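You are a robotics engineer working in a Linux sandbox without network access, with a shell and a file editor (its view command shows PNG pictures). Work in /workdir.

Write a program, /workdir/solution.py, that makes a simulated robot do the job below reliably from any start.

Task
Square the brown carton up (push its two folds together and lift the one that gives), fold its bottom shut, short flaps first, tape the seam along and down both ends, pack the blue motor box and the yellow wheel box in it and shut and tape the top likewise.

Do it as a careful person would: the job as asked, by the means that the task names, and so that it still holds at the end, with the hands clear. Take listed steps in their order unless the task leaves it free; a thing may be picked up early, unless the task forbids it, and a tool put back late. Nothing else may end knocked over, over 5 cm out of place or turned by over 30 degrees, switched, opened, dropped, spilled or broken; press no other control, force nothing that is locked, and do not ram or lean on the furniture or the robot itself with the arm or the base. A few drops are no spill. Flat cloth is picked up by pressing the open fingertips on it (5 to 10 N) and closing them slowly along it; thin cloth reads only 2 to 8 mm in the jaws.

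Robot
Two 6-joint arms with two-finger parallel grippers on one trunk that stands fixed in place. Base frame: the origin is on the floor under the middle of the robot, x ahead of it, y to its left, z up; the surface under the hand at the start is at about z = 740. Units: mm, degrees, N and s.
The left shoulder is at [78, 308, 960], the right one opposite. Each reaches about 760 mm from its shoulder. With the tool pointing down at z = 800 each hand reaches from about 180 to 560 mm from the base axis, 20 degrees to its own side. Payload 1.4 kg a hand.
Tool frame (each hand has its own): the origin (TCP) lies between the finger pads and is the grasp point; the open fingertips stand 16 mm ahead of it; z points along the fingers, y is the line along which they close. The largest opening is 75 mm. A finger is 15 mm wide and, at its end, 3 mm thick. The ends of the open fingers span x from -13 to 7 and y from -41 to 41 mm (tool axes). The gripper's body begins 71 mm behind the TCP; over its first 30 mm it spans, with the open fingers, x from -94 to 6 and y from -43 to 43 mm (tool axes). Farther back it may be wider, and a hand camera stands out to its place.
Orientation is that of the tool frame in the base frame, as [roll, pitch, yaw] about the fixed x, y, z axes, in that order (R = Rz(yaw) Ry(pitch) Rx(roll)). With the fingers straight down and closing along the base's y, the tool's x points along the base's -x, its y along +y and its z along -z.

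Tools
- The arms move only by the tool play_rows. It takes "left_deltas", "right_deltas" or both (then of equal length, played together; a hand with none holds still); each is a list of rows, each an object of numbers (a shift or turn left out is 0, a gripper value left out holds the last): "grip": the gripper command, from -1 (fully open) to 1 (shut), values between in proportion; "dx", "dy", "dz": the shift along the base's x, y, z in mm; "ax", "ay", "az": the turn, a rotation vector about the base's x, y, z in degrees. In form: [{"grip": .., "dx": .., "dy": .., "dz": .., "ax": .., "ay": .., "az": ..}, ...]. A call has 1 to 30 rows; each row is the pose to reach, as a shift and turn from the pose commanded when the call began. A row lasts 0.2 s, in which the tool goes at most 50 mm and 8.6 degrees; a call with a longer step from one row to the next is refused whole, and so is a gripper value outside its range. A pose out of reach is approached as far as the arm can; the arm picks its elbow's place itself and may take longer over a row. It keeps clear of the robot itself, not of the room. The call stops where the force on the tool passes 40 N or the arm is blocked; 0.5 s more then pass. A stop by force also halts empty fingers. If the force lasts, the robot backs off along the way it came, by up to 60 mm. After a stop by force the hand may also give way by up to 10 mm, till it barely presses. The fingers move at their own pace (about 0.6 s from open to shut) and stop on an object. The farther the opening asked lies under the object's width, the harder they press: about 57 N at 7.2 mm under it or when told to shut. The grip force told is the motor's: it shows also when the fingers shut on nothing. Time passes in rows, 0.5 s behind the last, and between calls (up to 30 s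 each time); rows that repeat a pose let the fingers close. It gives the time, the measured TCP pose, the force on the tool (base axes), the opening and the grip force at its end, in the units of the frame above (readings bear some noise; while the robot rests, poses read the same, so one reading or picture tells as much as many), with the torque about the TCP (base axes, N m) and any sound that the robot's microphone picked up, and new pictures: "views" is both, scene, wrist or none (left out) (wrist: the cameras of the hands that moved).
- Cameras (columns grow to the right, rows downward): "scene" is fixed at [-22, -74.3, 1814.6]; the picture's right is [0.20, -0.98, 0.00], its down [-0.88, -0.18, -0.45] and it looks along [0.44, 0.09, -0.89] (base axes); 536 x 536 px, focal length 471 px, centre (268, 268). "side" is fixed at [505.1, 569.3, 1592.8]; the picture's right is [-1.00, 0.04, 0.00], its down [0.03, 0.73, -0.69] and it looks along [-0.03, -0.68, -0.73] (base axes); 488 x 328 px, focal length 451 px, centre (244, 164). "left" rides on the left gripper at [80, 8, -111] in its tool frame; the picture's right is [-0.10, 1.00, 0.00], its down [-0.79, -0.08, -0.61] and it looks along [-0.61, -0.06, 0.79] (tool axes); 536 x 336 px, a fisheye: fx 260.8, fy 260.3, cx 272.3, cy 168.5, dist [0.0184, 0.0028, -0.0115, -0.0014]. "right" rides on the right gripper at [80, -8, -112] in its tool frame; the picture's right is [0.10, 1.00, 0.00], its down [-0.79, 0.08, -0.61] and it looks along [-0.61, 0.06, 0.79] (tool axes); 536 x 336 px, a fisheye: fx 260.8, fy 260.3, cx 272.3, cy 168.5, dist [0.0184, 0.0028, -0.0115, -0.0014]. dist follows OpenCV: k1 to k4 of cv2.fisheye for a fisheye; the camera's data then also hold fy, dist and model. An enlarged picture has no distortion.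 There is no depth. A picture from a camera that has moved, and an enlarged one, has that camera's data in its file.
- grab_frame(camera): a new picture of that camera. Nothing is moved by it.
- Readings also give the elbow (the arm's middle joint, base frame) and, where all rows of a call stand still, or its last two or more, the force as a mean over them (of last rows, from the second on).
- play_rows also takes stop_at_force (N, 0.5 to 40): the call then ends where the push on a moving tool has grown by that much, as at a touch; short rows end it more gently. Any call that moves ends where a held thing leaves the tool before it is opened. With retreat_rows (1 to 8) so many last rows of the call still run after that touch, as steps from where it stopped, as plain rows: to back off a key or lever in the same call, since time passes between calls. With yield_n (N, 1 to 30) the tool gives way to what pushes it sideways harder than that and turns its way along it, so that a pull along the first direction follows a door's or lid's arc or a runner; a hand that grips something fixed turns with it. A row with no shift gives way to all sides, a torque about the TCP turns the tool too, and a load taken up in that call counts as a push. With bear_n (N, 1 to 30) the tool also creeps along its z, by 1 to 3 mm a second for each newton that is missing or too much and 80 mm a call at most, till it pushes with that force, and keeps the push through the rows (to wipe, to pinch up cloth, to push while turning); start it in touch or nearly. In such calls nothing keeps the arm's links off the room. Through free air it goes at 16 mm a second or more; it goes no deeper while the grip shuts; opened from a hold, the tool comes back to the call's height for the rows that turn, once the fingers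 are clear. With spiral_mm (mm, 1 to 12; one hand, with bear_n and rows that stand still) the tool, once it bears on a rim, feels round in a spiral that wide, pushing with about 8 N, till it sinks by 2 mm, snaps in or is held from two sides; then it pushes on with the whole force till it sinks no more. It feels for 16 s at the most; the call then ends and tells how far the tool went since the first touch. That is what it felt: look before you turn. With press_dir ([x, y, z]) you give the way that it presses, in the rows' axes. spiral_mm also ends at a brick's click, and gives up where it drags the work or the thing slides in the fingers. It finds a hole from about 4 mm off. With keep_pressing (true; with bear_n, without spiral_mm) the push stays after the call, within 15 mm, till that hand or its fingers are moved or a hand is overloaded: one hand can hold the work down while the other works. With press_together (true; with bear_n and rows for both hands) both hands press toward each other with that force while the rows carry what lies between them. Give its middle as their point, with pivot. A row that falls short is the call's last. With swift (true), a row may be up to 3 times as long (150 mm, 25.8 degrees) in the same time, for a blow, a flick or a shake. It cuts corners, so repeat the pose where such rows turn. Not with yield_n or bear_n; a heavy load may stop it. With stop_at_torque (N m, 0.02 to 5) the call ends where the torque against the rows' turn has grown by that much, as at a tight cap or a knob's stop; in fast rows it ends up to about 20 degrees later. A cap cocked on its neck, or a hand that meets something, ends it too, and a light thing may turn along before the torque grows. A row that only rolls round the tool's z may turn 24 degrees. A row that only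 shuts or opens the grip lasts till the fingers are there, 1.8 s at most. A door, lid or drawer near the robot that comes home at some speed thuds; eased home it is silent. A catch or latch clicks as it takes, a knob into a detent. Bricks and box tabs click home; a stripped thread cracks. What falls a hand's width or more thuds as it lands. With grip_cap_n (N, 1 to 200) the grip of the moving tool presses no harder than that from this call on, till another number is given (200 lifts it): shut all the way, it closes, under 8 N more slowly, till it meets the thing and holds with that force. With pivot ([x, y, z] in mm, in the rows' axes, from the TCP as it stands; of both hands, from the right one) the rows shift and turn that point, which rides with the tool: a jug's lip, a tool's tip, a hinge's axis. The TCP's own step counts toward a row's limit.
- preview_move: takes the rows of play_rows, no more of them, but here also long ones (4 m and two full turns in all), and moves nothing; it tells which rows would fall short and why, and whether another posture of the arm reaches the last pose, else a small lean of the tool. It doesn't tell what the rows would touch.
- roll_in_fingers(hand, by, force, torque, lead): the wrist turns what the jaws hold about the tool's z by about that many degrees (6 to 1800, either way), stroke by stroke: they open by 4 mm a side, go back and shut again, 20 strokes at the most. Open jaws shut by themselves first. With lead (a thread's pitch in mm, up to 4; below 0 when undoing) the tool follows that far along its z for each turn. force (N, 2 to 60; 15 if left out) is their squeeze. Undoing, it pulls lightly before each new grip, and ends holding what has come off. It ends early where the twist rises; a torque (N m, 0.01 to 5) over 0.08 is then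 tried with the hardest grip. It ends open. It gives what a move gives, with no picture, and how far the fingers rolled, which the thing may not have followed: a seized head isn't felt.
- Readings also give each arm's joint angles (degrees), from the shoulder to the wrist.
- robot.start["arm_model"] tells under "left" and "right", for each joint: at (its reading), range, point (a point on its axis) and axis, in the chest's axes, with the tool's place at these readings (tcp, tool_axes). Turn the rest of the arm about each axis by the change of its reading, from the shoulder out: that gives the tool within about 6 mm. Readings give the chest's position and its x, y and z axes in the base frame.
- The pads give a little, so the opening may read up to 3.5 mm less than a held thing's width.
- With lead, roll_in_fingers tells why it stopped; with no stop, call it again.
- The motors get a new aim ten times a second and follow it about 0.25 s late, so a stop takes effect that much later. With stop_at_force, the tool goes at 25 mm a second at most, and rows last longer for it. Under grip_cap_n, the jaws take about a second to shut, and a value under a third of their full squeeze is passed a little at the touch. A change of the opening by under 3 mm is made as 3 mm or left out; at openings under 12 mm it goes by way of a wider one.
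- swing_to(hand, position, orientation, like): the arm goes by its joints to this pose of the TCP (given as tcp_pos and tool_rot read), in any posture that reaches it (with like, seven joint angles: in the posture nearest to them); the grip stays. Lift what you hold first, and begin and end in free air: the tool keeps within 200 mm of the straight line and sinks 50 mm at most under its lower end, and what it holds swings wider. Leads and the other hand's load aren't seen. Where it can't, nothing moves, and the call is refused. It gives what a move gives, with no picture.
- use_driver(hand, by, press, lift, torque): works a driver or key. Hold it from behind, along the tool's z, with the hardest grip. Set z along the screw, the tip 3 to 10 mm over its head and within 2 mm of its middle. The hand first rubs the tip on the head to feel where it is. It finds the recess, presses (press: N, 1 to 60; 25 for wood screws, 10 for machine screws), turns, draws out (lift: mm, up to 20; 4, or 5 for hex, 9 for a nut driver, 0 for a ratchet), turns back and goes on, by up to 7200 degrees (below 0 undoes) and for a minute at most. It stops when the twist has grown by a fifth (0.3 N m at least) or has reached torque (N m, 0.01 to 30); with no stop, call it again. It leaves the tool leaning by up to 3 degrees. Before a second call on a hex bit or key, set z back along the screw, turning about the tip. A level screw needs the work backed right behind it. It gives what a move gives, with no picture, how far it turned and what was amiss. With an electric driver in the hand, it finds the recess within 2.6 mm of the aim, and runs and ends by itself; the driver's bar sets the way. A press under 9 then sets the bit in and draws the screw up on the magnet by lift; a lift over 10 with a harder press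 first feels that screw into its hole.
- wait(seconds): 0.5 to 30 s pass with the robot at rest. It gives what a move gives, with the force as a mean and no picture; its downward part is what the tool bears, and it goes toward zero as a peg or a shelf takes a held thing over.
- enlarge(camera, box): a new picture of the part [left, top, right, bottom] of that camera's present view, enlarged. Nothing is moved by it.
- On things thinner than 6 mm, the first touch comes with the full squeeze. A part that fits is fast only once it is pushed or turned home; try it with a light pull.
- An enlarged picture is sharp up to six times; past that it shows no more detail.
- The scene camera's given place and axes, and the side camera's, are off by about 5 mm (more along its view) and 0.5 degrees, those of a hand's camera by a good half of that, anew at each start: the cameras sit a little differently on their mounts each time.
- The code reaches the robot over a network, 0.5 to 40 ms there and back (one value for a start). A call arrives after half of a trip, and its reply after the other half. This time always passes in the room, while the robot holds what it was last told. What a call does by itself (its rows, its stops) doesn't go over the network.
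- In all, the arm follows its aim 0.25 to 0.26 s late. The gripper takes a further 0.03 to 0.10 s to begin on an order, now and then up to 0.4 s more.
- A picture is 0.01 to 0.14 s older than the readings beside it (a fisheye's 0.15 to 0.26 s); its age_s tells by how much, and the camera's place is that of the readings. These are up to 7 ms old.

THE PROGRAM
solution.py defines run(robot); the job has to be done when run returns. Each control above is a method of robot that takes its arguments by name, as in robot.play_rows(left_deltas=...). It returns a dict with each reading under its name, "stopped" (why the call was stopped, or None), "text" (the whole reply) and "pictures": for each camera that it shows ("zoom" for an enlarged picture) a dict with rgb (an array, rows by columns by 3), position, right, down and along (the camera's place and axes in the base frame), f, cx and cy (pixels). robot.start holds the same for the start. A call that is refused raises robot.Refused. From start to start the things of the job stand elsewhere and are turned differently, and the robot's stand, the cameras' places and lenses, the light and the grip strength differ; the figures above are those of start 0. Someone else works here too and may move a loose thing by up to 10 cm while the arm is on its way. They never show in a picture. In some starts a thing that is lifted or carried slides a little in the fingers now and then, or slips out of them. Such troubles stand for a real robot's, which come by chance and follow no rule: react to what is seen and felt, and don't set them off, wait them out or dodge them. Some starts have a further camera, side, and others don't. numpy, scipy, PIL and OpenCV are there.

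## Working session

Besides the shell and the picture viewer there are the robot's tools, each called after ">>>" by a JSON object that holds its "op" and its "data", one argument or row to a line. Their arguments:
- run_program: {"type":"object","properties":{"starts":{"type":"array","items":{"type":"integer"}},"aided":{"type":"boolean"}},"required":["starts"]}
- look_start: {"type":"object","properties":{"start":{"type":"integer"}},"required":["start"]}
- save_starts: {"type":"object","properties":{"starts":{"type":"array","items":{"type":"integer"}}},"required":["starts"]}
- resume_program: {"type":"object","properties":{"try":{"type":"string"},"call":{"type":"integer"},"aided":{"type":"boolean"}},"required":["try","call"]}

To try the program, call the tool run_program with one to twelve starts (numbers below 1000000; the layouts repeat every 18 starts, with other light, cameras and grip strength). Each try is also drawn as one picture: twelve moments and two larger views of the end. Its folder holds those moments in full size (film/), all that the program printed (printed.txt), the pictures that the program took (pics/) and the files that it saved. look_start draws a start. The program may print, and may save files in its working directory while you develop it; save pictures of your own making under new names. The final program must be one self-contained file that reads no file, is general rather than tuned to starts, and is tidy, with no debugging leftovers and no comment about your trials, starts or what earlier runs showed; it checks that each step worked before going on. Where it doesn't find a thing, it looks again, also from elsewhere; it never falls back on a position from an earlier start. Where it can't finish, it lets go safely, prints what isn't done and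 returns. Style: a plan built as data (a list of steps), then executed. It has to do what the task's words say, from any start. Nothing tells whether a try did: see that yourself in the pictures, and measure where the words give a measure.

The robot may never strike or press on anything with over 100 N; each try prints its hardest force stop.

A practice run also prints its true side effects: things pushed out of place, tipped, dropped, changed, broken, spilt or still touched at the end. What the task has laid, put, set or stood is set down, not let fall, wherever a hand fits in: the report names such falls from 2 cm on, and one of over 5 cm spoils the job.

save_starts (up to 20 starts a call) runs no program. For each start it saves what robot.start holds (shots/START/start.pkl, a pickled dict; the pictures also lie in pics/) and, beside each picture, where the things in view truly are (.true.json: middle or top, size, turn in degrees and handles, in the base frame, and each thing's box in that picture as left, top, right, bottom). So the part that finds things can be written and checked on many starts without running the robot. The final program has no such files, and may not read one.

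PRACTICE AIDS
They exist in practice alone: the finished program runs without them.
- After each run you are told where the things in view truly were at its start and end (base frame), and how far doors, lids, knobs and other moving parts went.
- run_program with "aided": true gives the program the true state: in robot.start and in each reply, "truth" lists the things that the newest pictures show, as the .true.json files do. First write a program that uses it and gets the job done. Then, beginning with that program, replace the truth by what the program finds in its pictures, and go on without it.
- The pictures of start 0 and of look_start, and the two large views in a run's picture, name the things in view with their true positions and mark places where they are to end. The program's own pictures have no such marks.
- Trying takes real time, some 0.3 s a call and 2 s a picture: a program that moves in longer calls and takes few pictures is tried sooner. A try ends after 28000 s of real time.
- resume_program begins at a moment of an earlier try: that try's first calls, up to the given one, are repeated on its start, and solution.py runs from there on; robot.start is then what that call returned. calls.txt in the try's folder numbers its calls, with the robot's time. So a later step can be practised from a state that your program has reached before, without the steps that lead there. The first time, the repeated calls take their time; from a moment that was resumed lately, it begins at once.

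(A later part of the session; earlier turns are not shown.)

View /workdir/v/a.png

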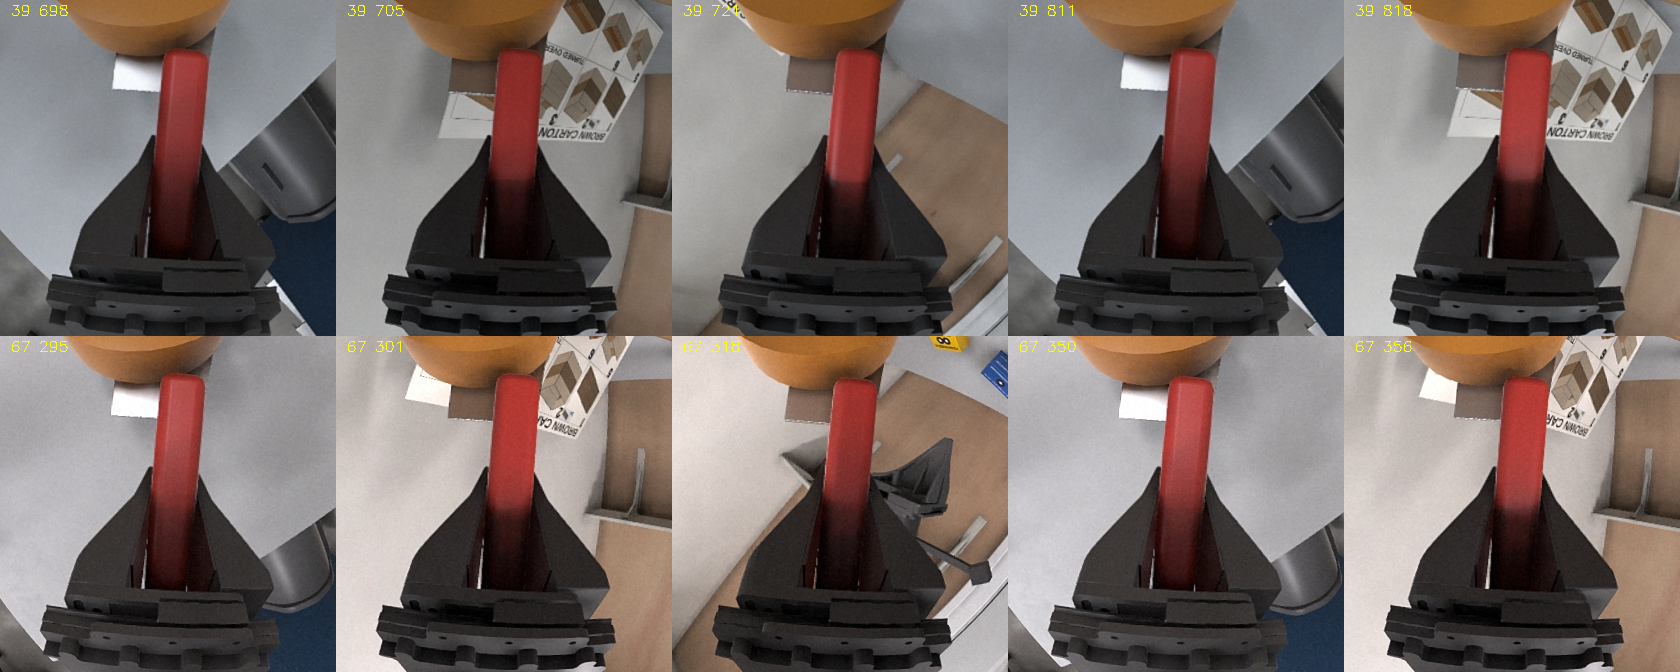

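```bash
cd /workdir; ls; ls src; wc -l src/*; cp -r src /tmp/src_078; ls runs | tail -20
```

```text
dev
pics
runs
shots
solution.py
src
start0
v
10_geometry.py
20_arm.py
30_plan.py
40_hands.py
50_things.py
55_sight.py
56_calibration.py
58_eyes.py
60_strokes.py
65_places.py
70_job.py
   120 src/10_geometry.py
   125 src/20_arm.py
   130 src/30_plan.py
    94 src/40_hands.py
   277 src/50_things.py
   278 src/55_sight.py
   123 src/56_calibration.py
    35 src/58_eyes.py
   420 src/60_strokes.py
   178 src/65_places.py
   760 src/70_job.py
  2540 total
070_start50
070_start53
071_start9
072_start39
072_start40
072_start41
072_start47
072_start50
072_start53
072_start55
072_start60
072_start62
072_start67
072_start69
072_start70
073_start69
074_start69
075_start69
076_start69
077_start69
```

```bash
cd /workdir; cat src/70_job.py
```

```text
# ---------------------------------------------------------------------------------------------- job

REST = {'left': vec(-6, -4, 106, 78, 90, -6), 'right': vec(-38, 0, 104, 76, 90, -38)}


# What a hand holds: the thing, balls that cover it, the way to set it down again, the way out from there,
# and the jaws' opening for that.
Load = namedtuple('Load', 'thing balls down out opening')


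class Body:
    """Knows where the things are, and moves the arms among them."""

    def __init__(self, robot):
        self.hands = Hands(robot)
        self.eyes = Eyes(self.hands)
        self.troubles = Trouble, robot.Refused
        self.bench = self.carton = self.gun = None
        self.maybe = []                                    # what the carton may have become since it was last seen
        self.boxes = {}
        self.loads = {}
        self.rest = dict(REST)
        self.unsure = []                                   # where things may stand that are not found yet
        self.needed = []                                   # the patches of table that the work still takes
        self.leeway = 3

    def room(self, *without):
        things = [self.bench, self.gun, *self.boxes.values()]
        without += tuple(load.thing for load in self.loads.values())
        return TRUNK + self.unsure + [solid for thing in things for solid in (thing.bulk() if thing else ())
                                      if not any(thing is other for other in without)]

    def around(self, hand):
        """All that a hand has to keep clear of on its way."""
        return self.room() + self.carton_bulk() + self.arm(OTHER[hand], self.hands.q(OTHER[hand]))

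    def carton_bulk(self):
        return [solid for carton in (self.carton, *self.maybe) if carton for solid in carton.bulk()]

    def held(self, hand):
        return self.loads[hand].balls if hand in self.loads else ()

    def arm(self, hand, q):
        return arm_solids(hand, q, self.hands.width(hand), self.held(hand))

    def travel(self, goals, least=0):
        """Brings the hands through free air to their joint angles, one after the other."""
        hands = self.hands
        goals = {hand: q for hand, q in goals.items() if np.abs(q - hands.q(hand)).max() > 0.3}
        room = self.room() + self.carton_bulk()
        options = []
        for order in (list(goals), list(goals)[::-1]):
            q = {hand: hands.q(hand) for hand in SIDE}
            legs = []
            for hand in order:
                other = self.arm(OTHER[hand], q[OTHER[hand]])
                legs.append((hand, *route(hand, q[hand], goals[hand], room + other, hands.width(hand), self.held(hand))))
                q[hand] = goals[hand]
            options.append((min((clear for _, _, clear in legs), default=99), legs))
            if options[-1][0] > 12 or len(goals) < 2:
                break
        clear, legs = max(options, key=lambda option: option[0])
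        if clear < 8: self.log('route', round(clear))  #dev
        if clear < least - self.leeway:
            raise Trouble('no free way for the arm')
        for hand, path, _ in legs:
            hands.follow({hand: path[2::2]}, pace=35)

    def withdraw(self, hands=SIDE):
        self.travel({hand: self.rest[hand] for hand in hands}, least=-60)

    def start(self, strokes):
        """Sets the jaws and goes to the first station of the strokes."""
        self.log('margins', {hand[0]: (round(s.margin), round(s.cost)) for hand, s in strokes.items()})  #dev
        if tightest(strokes) < -self.leeway:
            raise Trouble('the hands cannot reach there')
        for hand, stroke in strokes.items():
            if hand not in self.loads and abs(self.hands.width(hand) - stroke.widths[0]) > 2:
                self.hands.jaws([hand], stroke.widths[0])
        self.travel({hand: stroke.q[0] for hand, stroke in strokes.items()})

    def play(self, strokes, first, last=None, pace=10, rest=0):
        self.hands.follow({hand: stroke.q[first:last] for hand, stroke in strokes.items()}, pace, rest)

    def act(self, strokes, pace):
        """Plays strokes on from their first station, and sets the jaws as the stations ask."""
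        widths = next(iter(strokes.values())).widths
        for width, stations in itertools.groupby(range(1, len(widths)), widths.__getitem__):
            stations = list(stations)
            if width != widths[stations[0] - 1]:
                self.hands.jaws(strokes, width, grip_cap_n=25)
            self.play(strokes, stations[0], stations[-1] + 1, pace, rest=1)

    def sink(self, hand, depth):
        """Lowers a hand in small steps till it meets something, and tells how far down that is."""
        hands = self.hands
        q, free = hands.q(hand), hands.lag(hand)[2]
        for way in range(3, depth + 1, 3):
            hands.follow({hand: moved(hand, q, -way * UP)}, rest=1)
            pressed = hands.lag(hand)[2] - free
            if pressed > 3:
                return way - pressed
        return depth

    def set_down(self, hand):
        load = self.loads[hand]
        self.travel({hand: load.down[0]}, least=-60)
        self.hands.follow({hand: load.down[1:]}, 8, rest=1)
        self.hands.jaws([hand], load.opening)
        del self.loads[hand]
        self.hands.follow({hand: load.out}, 15)

    def back_off(self, hand):
        hands = self.hands
        if hand not in self.loads:
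            hands.jaws([hand], min(hands.width(hand) + 14, WIDEST))
        links = chain(hand, hands.q(hand))
        if links.tcp[2] < 1010:
            back = moved(hand, hands.q(hand), -25 * links.R[:, 2])
            hands.follow({hand: [back, moved(hand, back, 50 * UP)]})

    def recover(self):
        """After trouble: backs the hands off, sets down what they hold, and looks where the carton is now."""
        if self.bench is None:
            return
        self.loads = {hand: load for hand, load in self.loads.items() if self.hands.width(hand) > 8}
        order = sorted(SIDE, key=lambda hand: hand in self.loads)
        moves = [(self.hands.relax, SIDE), *((self.back_off, hand) for hand in order), (self.withdraw, order[:1])]
        for move, detail in moves:
            with contextlib.suppress(*self.troubles):
                move(detail)
        for hand in list(self.loads):
            self.set_down(hand)
        self.withdraw()
        self.hands.settle()
        if self.gun:
            self.inspect()

    def look(self, *names):
        self.hands.wait(0.5)
        return self.eyes.look(*names)

    def peep(self, hand, points, facing=UP):
        """A picture of some points, taken by a hand from a posture that suits."""
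        self.travel({hand: viewpoint(hand, self.rest[hand], self.around(hand), points, facing)})
        return self.look(hand)

    def find(self, name, thing, pictures):
        """Finds a thing anywhere on the table: in the given pictures, or else in new ones, patch by patch."""
        turns = range(-80, 81, 16) if thing.paint == 'card' else range(0, 360 if thing.paint == 'red' else 180, 20)
        patches = [block(self.bench.at(along), self.bench.yaw, 260, 450, 0) for along in (-470, 470, -240, 240, 0)]
        for attempt in range(9):
            match = seek(pictures, self.bench, thing._replace(yaw=self.bench.yaw), turns)
            self.said('seek ' + name, match)  #dev
            if match.good:
                return match.thing._replace(yaw=wrap(match.thing.yaw, 360))
            if match.likely and attempt % 2 == 0:
                points = np.vstack(match.thing.parts())
            elif patches:
                points = outline([patches.pop(0)])
            else:
                break
            hand = min(SIDE, key=lambda hand: radius(hand, points.mean(0)) + 1000 * (hand in self.loads))
            pictures = pictures + self.peep(hand, points)
            self.withdraw([hand])
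        raise Trouble(f'the {name} is nowhere to be seen')

    def spot(self, name, thing, hand):
        """Looks from a hand for a small thing near its last place, and all over the table if it is not there."""
        turns = range(-40, 41, 20) if thing.paint == 'red' else range(-90, 90, 30)
        match = locate(self.look(hand), thing, turns=turns, bench=self.bench)
        self.said(name, match)  #dev
        return match.thing if match.good else self.find(name, thing, self.look('scene', *SIDE))

    def inspect(self):
        """Looks at the carton from three sides, and all over the table if it is not near its last place."""
        self.withdraw()
        self.pictures = self.look('scene', *SIDE)
        guesses = [self.carton, *self.maybe]
        match = choose(self.pictures, guesses)
        if not match.good:
            match = choose(self.pictures, [seek(self.pictures, self.bench, guess, range(-75, 76, 15)).thing for guess in guesses])
        self.said('carton', match)  #dev
        if not match.good:
            raise Trouble('the carton does not look as it should')
        self.carton, self.maybe = match.thing, []
        return self.carton

    def approach(self, plan):
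        """Goes to the start of the strokes that plan gives, and makes sure that the carton is still there."""
        for _ in range(4):
            known = self.carton
            strokes = plan()
            self.start(strokes)
            self.said('still', locate(self.look('scene', *SIDE), known), quiet=True)  #dev
            if same_place(locate(self.look('scene', *SIDE), known).thing, known):
                return strokes
            if same_place(self.inspect(), known):
                self.start(strokes)
                return strokes
        raise Trouble('the carton does not stay where it is')


class Job(Body):
    # ---- getting ready

    def find_table(self):
        """Raises the arms, one after the other, till the scene camera sees the leaflet on the table."""
        hands = self.hands
        for hand in ('right', 'left'):
            q = hands.q(hand)
            raised = vec(q[0], -15, 95, 78, 90, q[5])
            aside = vec(-38, -15, 95, 78, 90, -38) if hand == 'right' else raised
            hands.follow({hand: [*np.linspace(q, raised, 4)[1:], *np.linspace(raised, aside, 5)[1:]]}, 35, rest=2)
            scene, left, right = self.look('scene', *SIDE)
            board, likeness = find_board(scene)
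            if likeness > 0.2:
                self.bench = find_bench([(scene, 1), (left, 0.5), (right, 0.5)], board)
                self.unsure = [block(self.bench.at(), self.bench.yaw, 1300, 700, 130)]
                return
        raise Trouble('the table with the leaflet is nowhere to be seen')

    def calibrate(self):
        """Shows the leaflet to both hands from many sides, and works out the errors of joints and cameras."""
        hands, eyes = self.hands, self.eyes
        for count in (9, 10, 11):
            self.withdraw(['left'])
            self.travel({'right': vec(-38, -15, 95, 78, 90, -38)}, least=-60)
            shots = [eyes.shoot('scene')]
            scene = eyes.develop(*shots[0])
            board = find_board(scene)[0]
            self.bench = self.bench._replace(board=board)
            zoom = eyes.zoom(scene, board.spot(vec(-215, 215, -215, 215), vec(-5, -5, 310, 310)))
            master = Print(zoom, board, (np.abs(Print.RIGHT) < 205) & (np.abs(Print.HEIGHT - 150) < 145))
            sightings = []
            for hand in SIDE:
                for q in varied_views(hand, hands.q(hand), self.around(hand), board, count):
                    with contextlib.suppress(Trouble):
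                        self.travel({hand: q}, least=18)
                        hands.wait(1)
                        shots.append(eyes.shoot(hand))
                        pixels = master.follow(Print(eyes.develop(*shots[-1]), board))
                        if pixels:
                            sightings.append(Sighting(hand, shots[-1][2][hand][0], shots[-1][1], *pixels))
                self.withdraw([hand])
            self.log('sightings', [sum(s.hand == hand for s in sightings) for hand in SIDE])  #dev
            if min(sum(sighting.hand == hand for sighting in sightings) for hand in SIDE) >= 6:
                found = adjust(board, zoom.camera, sightings)
                self.log('miss %.2f' % found.miss, *(np.round(v, 1).tolist() for v in (found.scene, *found.offsets.values())))  #dev
                if found.miss < 0.9:
                    OFFSETS.update(found.offsets)
                    eyes.askew, eyes.seats = found.scene, found.seats
                    self.pictures = [eyes.develop(*shot) for shot in shots]
                    return
        raise Trouble("the hands' pictures of the leaflet do not agree")

    def survey(self):
        """Finds the things, and settles where the work is to be done."""
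        board = find_board(self.pictures[0])[0]
        self.bench = find_bench([(picture, 0.2 if k else 1) for k, picture in enumerate(self.pictures)], board)
        self.withdraw()
        pictures = self.look('scene', *SIDE) + self.pictures[1:]
        self.carton = self.find('carton', Sleeve(0 * UP, 0, 2), pictures)
        self.boxes = {name: self.find(name, box, pictures) for name, box in BOXES.items()}
        self.gun, self.gun_home = self.find('tape gun', Gun(0 * UP, 0), pictures), None
        self.unsure = []
        room = TRUNK + self.bench.bulk()
        self.work, self.tape_yaw, self.hold = work_place(room, self.bench)
        standing = squarely(self.work, 'bottom').bulk()
        busy = [block(self.work + UP * TABLE, yaw, 520, 400, 700) for yaw in (45, 135)]
        self.rest = {hand: viewpoint(hand, REST[hand], room + busy, corners(standing[0]), stay=0.06) for hand in SIDE}
        self.choose_packer(room)
        staying = [box for name, box in self.boxes.items() if self.packable(name)]
        self.opening = opening_place(self.room(*self.boxes.values()), self.bench, self.work, self.carton, staying)
        self.log('W', self.work[:2], round(self.tape_yaw), self.hold[0], 'O', self.opening.centre[:2], round(self.opening.yaw), self.packer, self.upright.centre[:2])  #dev

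    def choose_packer(self, room):
        """Takes the hand that has the boxes nearer, if there is room on the table for them on its side."""
        spots = free_spots(room + self.gun.bulk(), self.bench)

        def cost(hand):
            needed = work_patches(self.work, squarely(packing_place(room, self.bench, self.work, hand), 'top'))
            return np.sort(waiting_cost(room, self.bench, needed, hand, spots))[25] \
                + 0.03 * sum(radius(hand, box.centre) for box in self.boxes.values())

        self.log('packer', [round(cost(hand)) for hand in SIDE])  #dev
        self.packer = min(SIDE, key=cost)
        self.upright = squarely(packing_place(room, self.bench, self.work, self.packer), 'top')
        self.packings = {name: packing_grips(room, self.upright, self.packer, box, k == 0)
                         for k, (name, box) in enumerate(self.boxes.items())}

    def patches(self):
        """The patches of table that the work still takes."""
< truncated lines 294-444 >
...   """The right hand takes the raised fold round its arc, yields where it presses too hard on the wall,
        and holds it there till the creases have set."""
        hands, along = self.hands, self.carton.along
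        angles = [angle for angle, _, _ in RAISING if angle >= self.carton.angle]
        arc = lift.q[-3 - len(angles):-3]
        hands.follow({'left': anvil.q[8], 'right': arc[0]}, 8)
        relief = 0.0
        for angle, q in zip(angles[1:], arc[1:]):
            hands.follow({'right': moved('right', q, relief * UP)}, 8, rest=1)
            relief += max(dot(hands.lag('right'), mix(-along, UP, angle)) - 4, 0)
            if angle == 102:
                hands.follow({'left': anvil.q[9:]})
        self.st('over relief %.0f' % relief); self.peek()  #dev
        hands.wait(10)
        hands.follow({'right': moved('right', lift.q[-3:], relief * UP)}, 12)
        self.carton, self.maybe = self.carton._replace(angle=92), []

    def swing(self, plan, goal):
        """Pinches the carton between two finger tips and lifts it, so that it swings round."""
        strokes = self.approach(lambda: plan(self.room(), self.carton, goal))
        self.carton, self.maybe = goal, [self.carton] * (goal.end == 'bottom')
        self.play(strokes, 1, 4, pace=6, rest=2)
        self.st('pinched')  #dev
        self.play(strokes, 4, 7, pace=7, rest=4)
        self.st('hanging'); self.peek(force=True)  #dev
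        self.play(strokes, 7, -2, pace=6, rest=2)
        self.play(strokes, -2)
        if self.inspect().end != goal.end:
            raise Trouble('the carton did not swing round')

    def stand_up(self):
        if isinstance(self.carton, Sleeve):
            self.square_up()
            goal = squarely(self.work, 'bottom')
            if tightest(stand_strokes(self.room(), self.carton, goal)) < 1:
                self.bring(self.opening, 35, 3)
            self.swing(stand_strokes, goal)

    def turn_over(self):
        """Swings the carton round, and feels that its open top is up, which its outline does not tell."""
        if self.carton.end == 'bottom':
            self.bring(turning_place(self.room(), self.work, self.upright), 25)
        if self.carton.end != 'top':
            self.swing(flip_strokes, self.upright)
        hand, probe = min(((hand, probe_stroke(self.room(), self.carton, hand)) for hand in SIDE), key=lambda way: way[1].cost)
        self.start({hand: probe})
        self.play({hand: probe}, 1, 2, rest=1)
        sunk = self.sink(hand, 36)
        self.play({hand: probe}, 0, 1, pace=15)
        self.log('sunk', sunk)  #dev
        if sunk < 36:
            shut = self.carton._replace(end='bottom', short=90, long=90)
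            self.carton = shut if tape_seen(self.pictures, shut).sum() > 4 else Tumbled(shut.centre, shut.yaw, 90)
            raise Trouble('the carton did not swing right round')

    def bring(self, pose, within, degrees=5):
        """Shifts the opened carton to within some distance of a pose, turns it to that, and squares it."""
        for moves in range(8):
            here = self.carton
            goal = here._replace(centre=pose.centre, yaw=pose.yaw)
            if same_place(here, goal, within + 2 * moves, degrees + moves / 2) and here.gaping * abs(here.skew) < 7 + moves:
                return
            ways = [(couple_strokes, here._replace(yaw=goal.yaw)), (carry_strokes, goal)]
            if size(here.centre - goal.centre) >= within + 2 * moves:
                ways = [(carry_strokes, goal._replace(yaw=square_yaw(goal.centre))), (shove_strokes, shoved(here, goal)[1]),
                        (couple_strokes, here._replace(yaw=square_yaw(here.centre)))]
            ways = [(flap_strokes, goal)] * here.gaping + [way for way in ways if not same_place(here, way[1])]
            plan, goal = next((way for way in ways if tightest(way[0](self.room(), here, way[1])) > 3 - self.leeway), ways[0])
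            self.log(plan.__name__)  #dev
            strokes = self.approach(lambda: plan(self.room(), self.carton, goal))
            self.carton, self.maybe = goal, [self.carton]
            self.act(strokes, 7)
            self.inspect()
        raise Trouble('the carton does not come to its place')

    # ---- flaps and tape

    def fold_short(self):
        self.bring(squarely(self.work, self.carton.end), 18)
        strokes = self.approach(lambda: short_strokes(self.room(), self.carton))
        self.play(strokes, 1, len(SHORT_FOLD), pace=8)
        self.st('short'); self.peek()  #dev
        self.hands.wait(10)
        self.play(strokes, len(SHORT_FOLD), pace=15)
        self.carton = self.carton._replace(short=80, skew=0)
        self.check_flaps('short', 55 if self.carton.end == 'top' else 75)

    def check_flaps(self, kind, least):
        self.inspect()
        angles = flap_angles(views_of(self.pictures, self.carton, 60, self.bench), self.carton, kind)
        self.log(kind, angles.tolist())  #dev
        if angles[:, 1].min() < least:
            self.carton = self.carton._replace(**{kind: angles.mean()})
            raise Trouble(f'the {kind} flaps do not stay down')

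    def fold_long(self):
        self.bring(self.carton._replace(centre=self.work, yaw=self.tape_yaw), 18, 3.5)
        folded = len(LONG_FOLD)
        if self.carton.end == 'bottom':
            strokes = self.approach(lambda: {hand: long_stroke(self.room(), self.carton, hand) for hand in SIDE})
            self.play(strokes, 1, folded - 1, pace=8)
        else:
            strokes = self.approach(lambda: {'left': hold_stroke(self.room(), self.carton),
                                             'right': long_stroke(self.room(), self.carton, 'right', 80)})
            hold = strokes['left'].q
            self.hands.follow({'left': hold[1:4]}, 8)
            self.hands.follow({'left': hold[4:], 'right': strokes['right'].q[1:folded]}, 6)
            self.st('right long'); self.peek()  #dev
            self.hands.follow({'left': hold[2::-1]}, 15)
            strokes['left'] = long_stroke(self.room(), self.carton, 'left', 60)
            self.start({'left': strokes['left']})
            self.play({'left': strokes['left']}, 1, folded - 1, pace=6)
        self.st('long'); self.peek()  #dev
        self.hands.wait(10)
        self.play(strokes, folded, pace=15)
        self.carton = self.carton._replace(short=90, long=53)
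        self.check_flaps('long', 40)

    def look_at_gun(self, plan):
        """Goes to the start of the stroke that plan gives for the gun, and plans it anew for what the hand sees."""
        self.start({'right': plan()})
        for _ in range(3):
            before, self.gun = self.gun, self.spot('tape gun', self.gun, 'right')
            strokes = {'right': plan()}
            self.start(strokes)
            if same_place(self.gun, before, 25, 10):
                self.gun_home = self.gun_home or self.gun
                return strokes
        raise Trouble('the tape gun does not stay where it is')

    def drag_gun(self, goal):
        """Drags the gun to a place by the boss of its roll, in stages if the wrist cannot turn so far."""
        def stage():
            return next((pose for pose in between(self.gun, goal)[:0:-1]
                         if drag_stroke(self.room(self.gun), self.gun, pose).margin > 0), goal)

        for _ in range(4):
            drag = self.look_at_gun(lambda: drag_stroke(self.room(self.gun), self.gun, stage()))['right'].q
            reached = stage()
            self.hands.follow({'right': drag[1]}, 8, rest=1)
            drag = moved('right', drag, (18 - self.sink('right', 24)) * UP)
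            self.hands.follow({'right': drag[2]})
            self.grip_gun('boss', BOSS_WIDTH)
            self.st('boss', ['right'])  #dev
            self.hands.follow({'right': drag[3:-1]}, 8, rest=1)
            self.hands.jaws(['right'], 50)
            self.hands.follow({'right': drag[-1]}, 15)
            self.gun = self.spot('tape gun', reached, 'right')
            if same_place(self.gun, goal, 25, 12):
                return
        raise Trouble('the tape gun does not come along')

    def grip_gun(self, part, width):
        self.hands.jaws(['right'], 0, grip_cap_n=200)
        if abs(self.hands.width('right') - width) > 6:
            raise Trouble(f"the tape gun's {part} is not between the fingers")

    def take_gun(self):
        if gun_stroke(self.room(self.gun), self.gun, self.hold).margin < 8:
            self.drag_gun(gun_place(self.room(self.gun), self.bench, self.work, self.gun, self.hold))
        free = self.look_at_gun(lambda: gun_stroke(self.room(self.gun), self.gun, self.hold))['right'].q
        held = gun_stroke(self.room(self.gun), self.gun, self.hold, True).q
        self.hands.follow({'right': free[1:]}, rest=1)
        self.grip_gun('handle', GUN_WIDTH)
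        self.loads['right'] = Load(self.gun, self.hold.load, [*held, free[2]], free[1::-1], 45)
        self.eyes.look('right')  #dev
        self.hands.follow({'right': held[1::-1]}, 12)
        self.st('gun', ['right']); self.look('right')  #dev
        self.check_hold('right', 'tape gun', 12)

    def tape(self):
        if not self.taped():
            self.carton = self.carton._replace(long=53)
            self.draw_tape()
            if not self.taped():
                raise Trouble('the tape does not lie all along the seam and down both ends')

    def draw_tape(self):
        """The left hand holds the long flaps down while the right one draws the gun over the seam."""
        hands = self.hands
        self.take_gun()
        shut = self.carton._replace(long=90)
        tape = {'right': tape_stroke(self.room(), shut, self.hold)}
        straddle, beside = ({'left': stroke} for stroke in steady_strokes(self.room(), shut, self.hold, tape['right']))
        self.log('beside margin', round(beside['left'].margin))  #dev
        self.start(straddle)
        self.play(straddle, 1, 4, pace=8)
        self.carton = shut
        self.st('steady'); self.peek()  #dev
        self.start(tape)
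        hands.heard = ''
        self.play(tape, 1, 4, pace=6, rest=2)
        self.st('far wall'); self.eyes.look('right'); self.peek()  #dev
        self.play(tape, 4, len(TAPE_FAR), pace=6)
        self.st('lid'); self.peek()  #dev
        self.play(straddle, 4)
        hands.jaws(['left'], 0)
        self.play(beside, 0, 3)
        self.st('beside'); self.peek()  #dev
        self.play(tape, len(TAPE_FAR), -len(TAPE_CUT), pace=6)
        self.st('near wall'); self.peek()  #dev
        for _ in range(3):
            self.play(tape, -len(TAPE_CUT), -3, pace=6)
            if 'snap' in hands.heard:
                break
        self.play(tape, -3, -1, pace=6)
        self.st('cut %d' % _); self.peek(); hands.heard = ''  #dev
        self.play(beside, 3)
        self.withdraw(['left'])
        self.play(tape, -1)
        self.eyes.look('right')  #dev
        self.set_down('right')
        self.gun = self.spot('tape gun', self.gun, 'right')
        self.check_flaps('long', 80)

    def taped(self):
        """Looks for the tape along the seam and, from either side, down the end walls."""
        carton, pictures = self.carton, list(self.pictures)
        if carton.long < 80:
            return False
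        for hand, end in SIDE.items():
            edge = carton.lid + end * (HALF_LONG + CARD) * carton.along
            pictures += self.peep(hand, outline([block(edge - 30 * UP, carton.yaw, 1, 100, 0)]), end * carton.along)
            self.withdraw([hand])
        self.log('tape at', self.r.n)  #dev
        return tape_seen(pictures, carton).all()

    def pack(self, name):
        if not self.holds(self.boxes[name]):
            self.put_in(name)
        del self.boxes[name]
        self.inspect()

    def holds(self, box):
        return distance(box.at(0, 0, 20), self.carton.bulk()) < -15

    def put_in(self, name):
        first = len(self.boxes) == len(BOXES)
        self.needed = self.patches()
        self.bring(self.upright, 18)

        def plan(box):
            room = self.room(box)
            return best_packing(room + self.carton.bulk(), box, packing_grips(room, self.carton, self.packer, box, first))

        width = self.boxes[name].lengths[1]
        _, grip, _, stroke = self.take_box(name, plan, self.hop)
        self.log('pack', name, tuple(grip))  #dev
        pack = {grip.hand: stroke}
        self.start(pack)
        self.check_hold(grip.hand, name, 35)
        self.play(pack, 1, 6)
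        self.st('down', [grip.hand])  #dev
        self.hands.jaws([grip.hand], width + 10)
        del self.loads[grip.hand]
        if first:
            self.play(pack, 6, 7)
            self.hands.jaws([grip.hand], 0)
        self.play(pack, 6 + first)
        inside = BOXES[name]._replace(centre=self.carton.at(14, 55 if first else -14, 8 - TABLE), yaw=self.carton.yaw)
        match = locate(self.look(grip.hand), inside)
        self.said('in ' + name, match)  #dev
        if not (match.likely and self.holds(match.thing)):
            raise Trouble(f'the {name} is not to be seen in the carton')

    def return_gun(self):
        self.drag_gun(self.gun_home)
        self.withdraw()

    def perform(self, title, step, *details):
        """Does a step of the plan and tells whether it is done. After trouble it tries again, and then
        takes more of the margin that the strokes are planned with."""
        for attempt, self.leeway in enumerate(LEEWAYS):
            try:
                if attempt:
                    self.recover()
                step(self, *details)
                return True
            except self.troubles as trouble:
                print(f'Could not {title}: {trouble}.')
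                self.troubled(trouble)  #dev
        with contextlib.suppress(*self.troubles):
            self.recover()
        return False


LEEWAYS = 3, 6, 9, 12, 14
PLAN = [
    ('find the table', Job.find_table),
    ('calibrate the arms and cameras', Job.calibrate),
    ('find the things', Job.survey),
    ('clear the work place', Job.clear_boxes),
    ('bring the flat carton within reach', Job.slide),
    ('square the carton up', Job.square_up),
    ('stand it with its bottom up', Job.stand_up),
    ('fold the short bottom flaps', Job.fold_short),
    ('fold the long bottom flaps', Job.fold_long),
    ('tape the bottom', Job.tape),
    ('turn the carton over', Job.turn_over),
    ('pack the blue motor box', Job.pack, 'blue motor box'),
    ('pack the yellow wheel box', Job.pack, 'yellow wheel box'),
    ('fold the short top flaps', Job.fold_short),
    ('fold the long top flaps', Job.fold_long),
    ('tape the top', Job.tape),
    ('put the tape gun back', Job.return_gun),
]


def run(robot):
    job = Job(robot)
    for k, step in enumerate(PLAN):
        if not job.perform(*step):
            print('Not done: ' + '; '.join(title for title, *_ in PLAN[k:]) + '.')
            return
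    print('The carton is packed, shut and taped.')
```

```bash
cd /workdir; sed -n 290,446p src/70_job.py
```

```text
                         for k, (name, box) in enumerate(self.boxes.items())}

    def patches(self):
        """The patches of table that the work still takes."""
        patches = work_patches(self.work, self.upright)
        if isinstance(self.carton, Sleeve):
            parked = gun_place(self.room(self.gun, *self.boxes.values()), self.bench, self.work, self.gun, self.hold)
            patches += [elbow_room(self.opening)] + [solid for pose in between(self.carton, self.opening)
                                                     + between(self.gun, parked) for solid in pose.bulk()]
        return patches

    def packable(self, name):
        box = self.boxes[name]
        return best_packing(self.room(box), box, self.packings[name]) is not None

    def clear_boxes(self):
        """Moves the boxes, nearest first, till each is out of the way and can be packed from where it is."""
        self.needed = self.patches()
        for name in sorted(self.boxes, key=lambda name: radius(self.packer, self.boxes[name].centre)):
            for moves in range(5):
                if self.packable(name) and not in_the_way(self.boxes[name], self.needed):
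                    break
                if moves == 4:
                    raise Trouble(f'found no good place for the {name}')
                self.hop(name)

    def hop(self, name):
        def plan(box):
            return best_hop(self.room(box), self.bench, self.carton, box, self.needed, self.packer, self.packings[name])

        _, grip, goal = self.take_box(name, plan, self.fetch)
        self.log('hop', name, tuple(grip), goal.centre[:2], round(goal.yaw))  #dev
        lay = grasp_stroke(self.room(), goal, grip).q
        self.loads[grip.hand] = self.loads[grip.hand]._replace(down=lay[:1:-1], out=lay[1::-1])
        self.set_down(grip.hand)
        self.boxes[name] = self.spot(name, goal, grip.hand)
        self.withdraw([grip.hand])

    def take_box(self, name, plan, shift):
        """Picks a box up by the plan that is made for it, whose second part is the hold. While there is no
        such plan, the box is shifted."""
        for _ in range(7):
            box = self.boxes[name]
            chosen = plan(box)
            if chosen is None:
                shift(name)
                continue
            grip = chosen[1]
            self.withdraw([OTHER[grip.hand]])
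            self.start({grip.hand: grasp_stroke(self.room(box), box, grip)})
            self.boxes[name] = seen = self.spot(name, box, grip.hand)
            if same_place(seen, box, 25, 12):
                break
        else:
            raise Trouble(f'the {name} cannot be grasped')
        grasp = {grip.hand: grasp_stroke(self.room(seen), seen, grip)}
        self.travel({grip.hand: grasp[grip.hand].q[0]}, least=-60)
        self.play(grasp, 1, 3, rest=1)
        self.hands.jaws([grip.hand], 0, grip_cap_n=25)
        if abs(self.hands.width(grip.hand) - seen.lengths[1]) > 12:
            raise Trouble(f'the {name} is not between the fingers')
        q = grasp[grip.hand].q
        self.loads[grip.hand] = Load(seen, grip.load(seen), q[:1:-1], q[1::-1], WIDEST)
        self.play(grasp, 3)
        self.st('lifted', [grip.hand])  #dev
        self.check_hold(grip.hand, name, 35)
        return chosen

    def check_hold(self, hand, name, least):
        if self.hands.width(hand) < least:
            raise Trouble(f'the {name} slipped out of the fingers')

    def fetch(self, name):
        """Brings a box that lies too far and too much across for the jaws a little nearer, or turns it."""
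        for seen in (False, True):
            box = self.boxes[name]
            strokes, goal = fetch_strokes(self.room(box) + self.carton.bulk() * isinstance(self.carton, Carton), box)
            hand, = strokes
            self.withdraw([OTHER[hand]])
            self.start(strokes)
            if seen:
                self.log('fetch', name, hand, strokes[hand].widths[0], goal.centre[:2], round(goal.yaw))  #dev
                self.act(strokes, 7)
            self.boxes[name] = self.spot(name, goal if seen else box, hand)

    # ---- from the flat carton to a standing one

    def slide(self):
        """Slides the flat carton to where both hands reach its folds."""
        hands = self.hands
        for moves in range(6):
            if same_place(self.inspect(), self.opening, 22 + 4 * moves, 4 + moves):
                return
            strokes = self.approach(lambda: slide_strokes(self.room(), self.bench, self.carton, self.opening))
            self.carton, self.maybe = self.opening, [self.carton]
            self.play(strokes, 1, 2)
            last = len(next(iter(strokes.values())).q) - 2
            trims = {hand: 0 * UP for hand in strokes}
            for k in [2, *range(2, last + 1), last, last]:
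                hands.follow({hand: moved(hand, s.q[k], trims[hand]) for hand, s in strokes.items()}, 8, rest=2)
                behind = {hand: (s.at[k] - hands.place(hand, s.point)) * FLAT for hand, s in strokes.items()}
                trims = {hand: trims[hand] + 0.7 * behind[hand] + 0.7 * (hands.lag(hand)[2] - 4.5) * UP for hand in strokes}
                self.st('slide %s' % [round(size(b)) for b in behind.values()], strokes)  #dev
                if max(map(size, behind.values())) > 25:
                    break
            hands.relax(strokes)
            hands.follow({hand: moved(hand, hands.q(hand), 50 * UP) for hand in strokes})
        raise Trouble('the flat carton does not slide')

    def square_up(self):
        """Pushes the two folds together, lifts the right one and carries it over till the carton stays square."""
        for height, force in ((9.3, 22), (8, 23), (6.8, 23), (10.5, 24), (5.8, 24)):
            if abs(self.carton.angle - 90) < 15:
                return
            if self.carton.angle < 5:
                self.slide()
            strokes = self.approach(lambda: {'left': anvil_stroke(self.room(), self.carton, force),
                                             'right': raise_stroke(self.room(), self.carton, force)})
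            self.maybe = [self.carton._replace(angle=90)]
            self.play(strokes, 1, 4, pace=6, rest=2)
            lift = strokes['right'] if self.carton.angle > 5 else self.break_open(strokes, height)
            if lift:
                self.carry_over(strokes['left'], lift)
            else:
                self.hands.relax(SIDE)
                self.play(strokes, 0, 1)
            self.inspect()
        if abs(self.carton.angle - 90) >= 15:
            raise Trouble('the carton does not stay square')

    def break_open(self, strokes, height):
        """Feels for the right fold at a height over the table, and pushes and lifts it against the left hand.
        Gives the right hand's stroke as it fits the fold, or None if it missed that."""
        hands, along = self.hands, self.carton.along
        anvil, lift = strokes['left'], strokes['right']
        self.st('table')  #dev
        wanted = hands.place('right', PAD_EDGE)[2] + height
        trim = 0 * UP
        for _ in range(16):
            hands.follow({'right': moved('right', lift.q[4], trim)}, 6, rest=2)
            tip = hands.place('right', PAD_EDGE)
            if -dot(hands.lag('right'), along) > 10:
                break
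            trim = trim + 5 * along + 0.8 * (wanted - tip[2]) * UP
        else:
            return None
        self.log('h %.1f after %d' % (tip[2] - wanted + height, _))  #dev
        lift = lift._replace(q=moved('right', lift.q, along * dot(tip - lift.at[5], along) + UP * (wanted - TABLE - 11)))
        hands.follow({'left': anvil.q[4:8], 'right': lift.q[5:9]}, 6, rest=2)
        span = dot(hands.place('left', anvil.point) - hands.place('right', PAD_EDGE), along)
        self.log('span', round(span, 1)); self.st('push'); self.peek(force=True)  #dev
        return lift if span > 350 else None

    def carry_over(self, anvil, lift):
        """The right hand takes the raised fold round its arc, yields where it presses too hard on the wall,
        and holds it there till the creases have set."""
        hands, along = self.hands, self.carton.along
```

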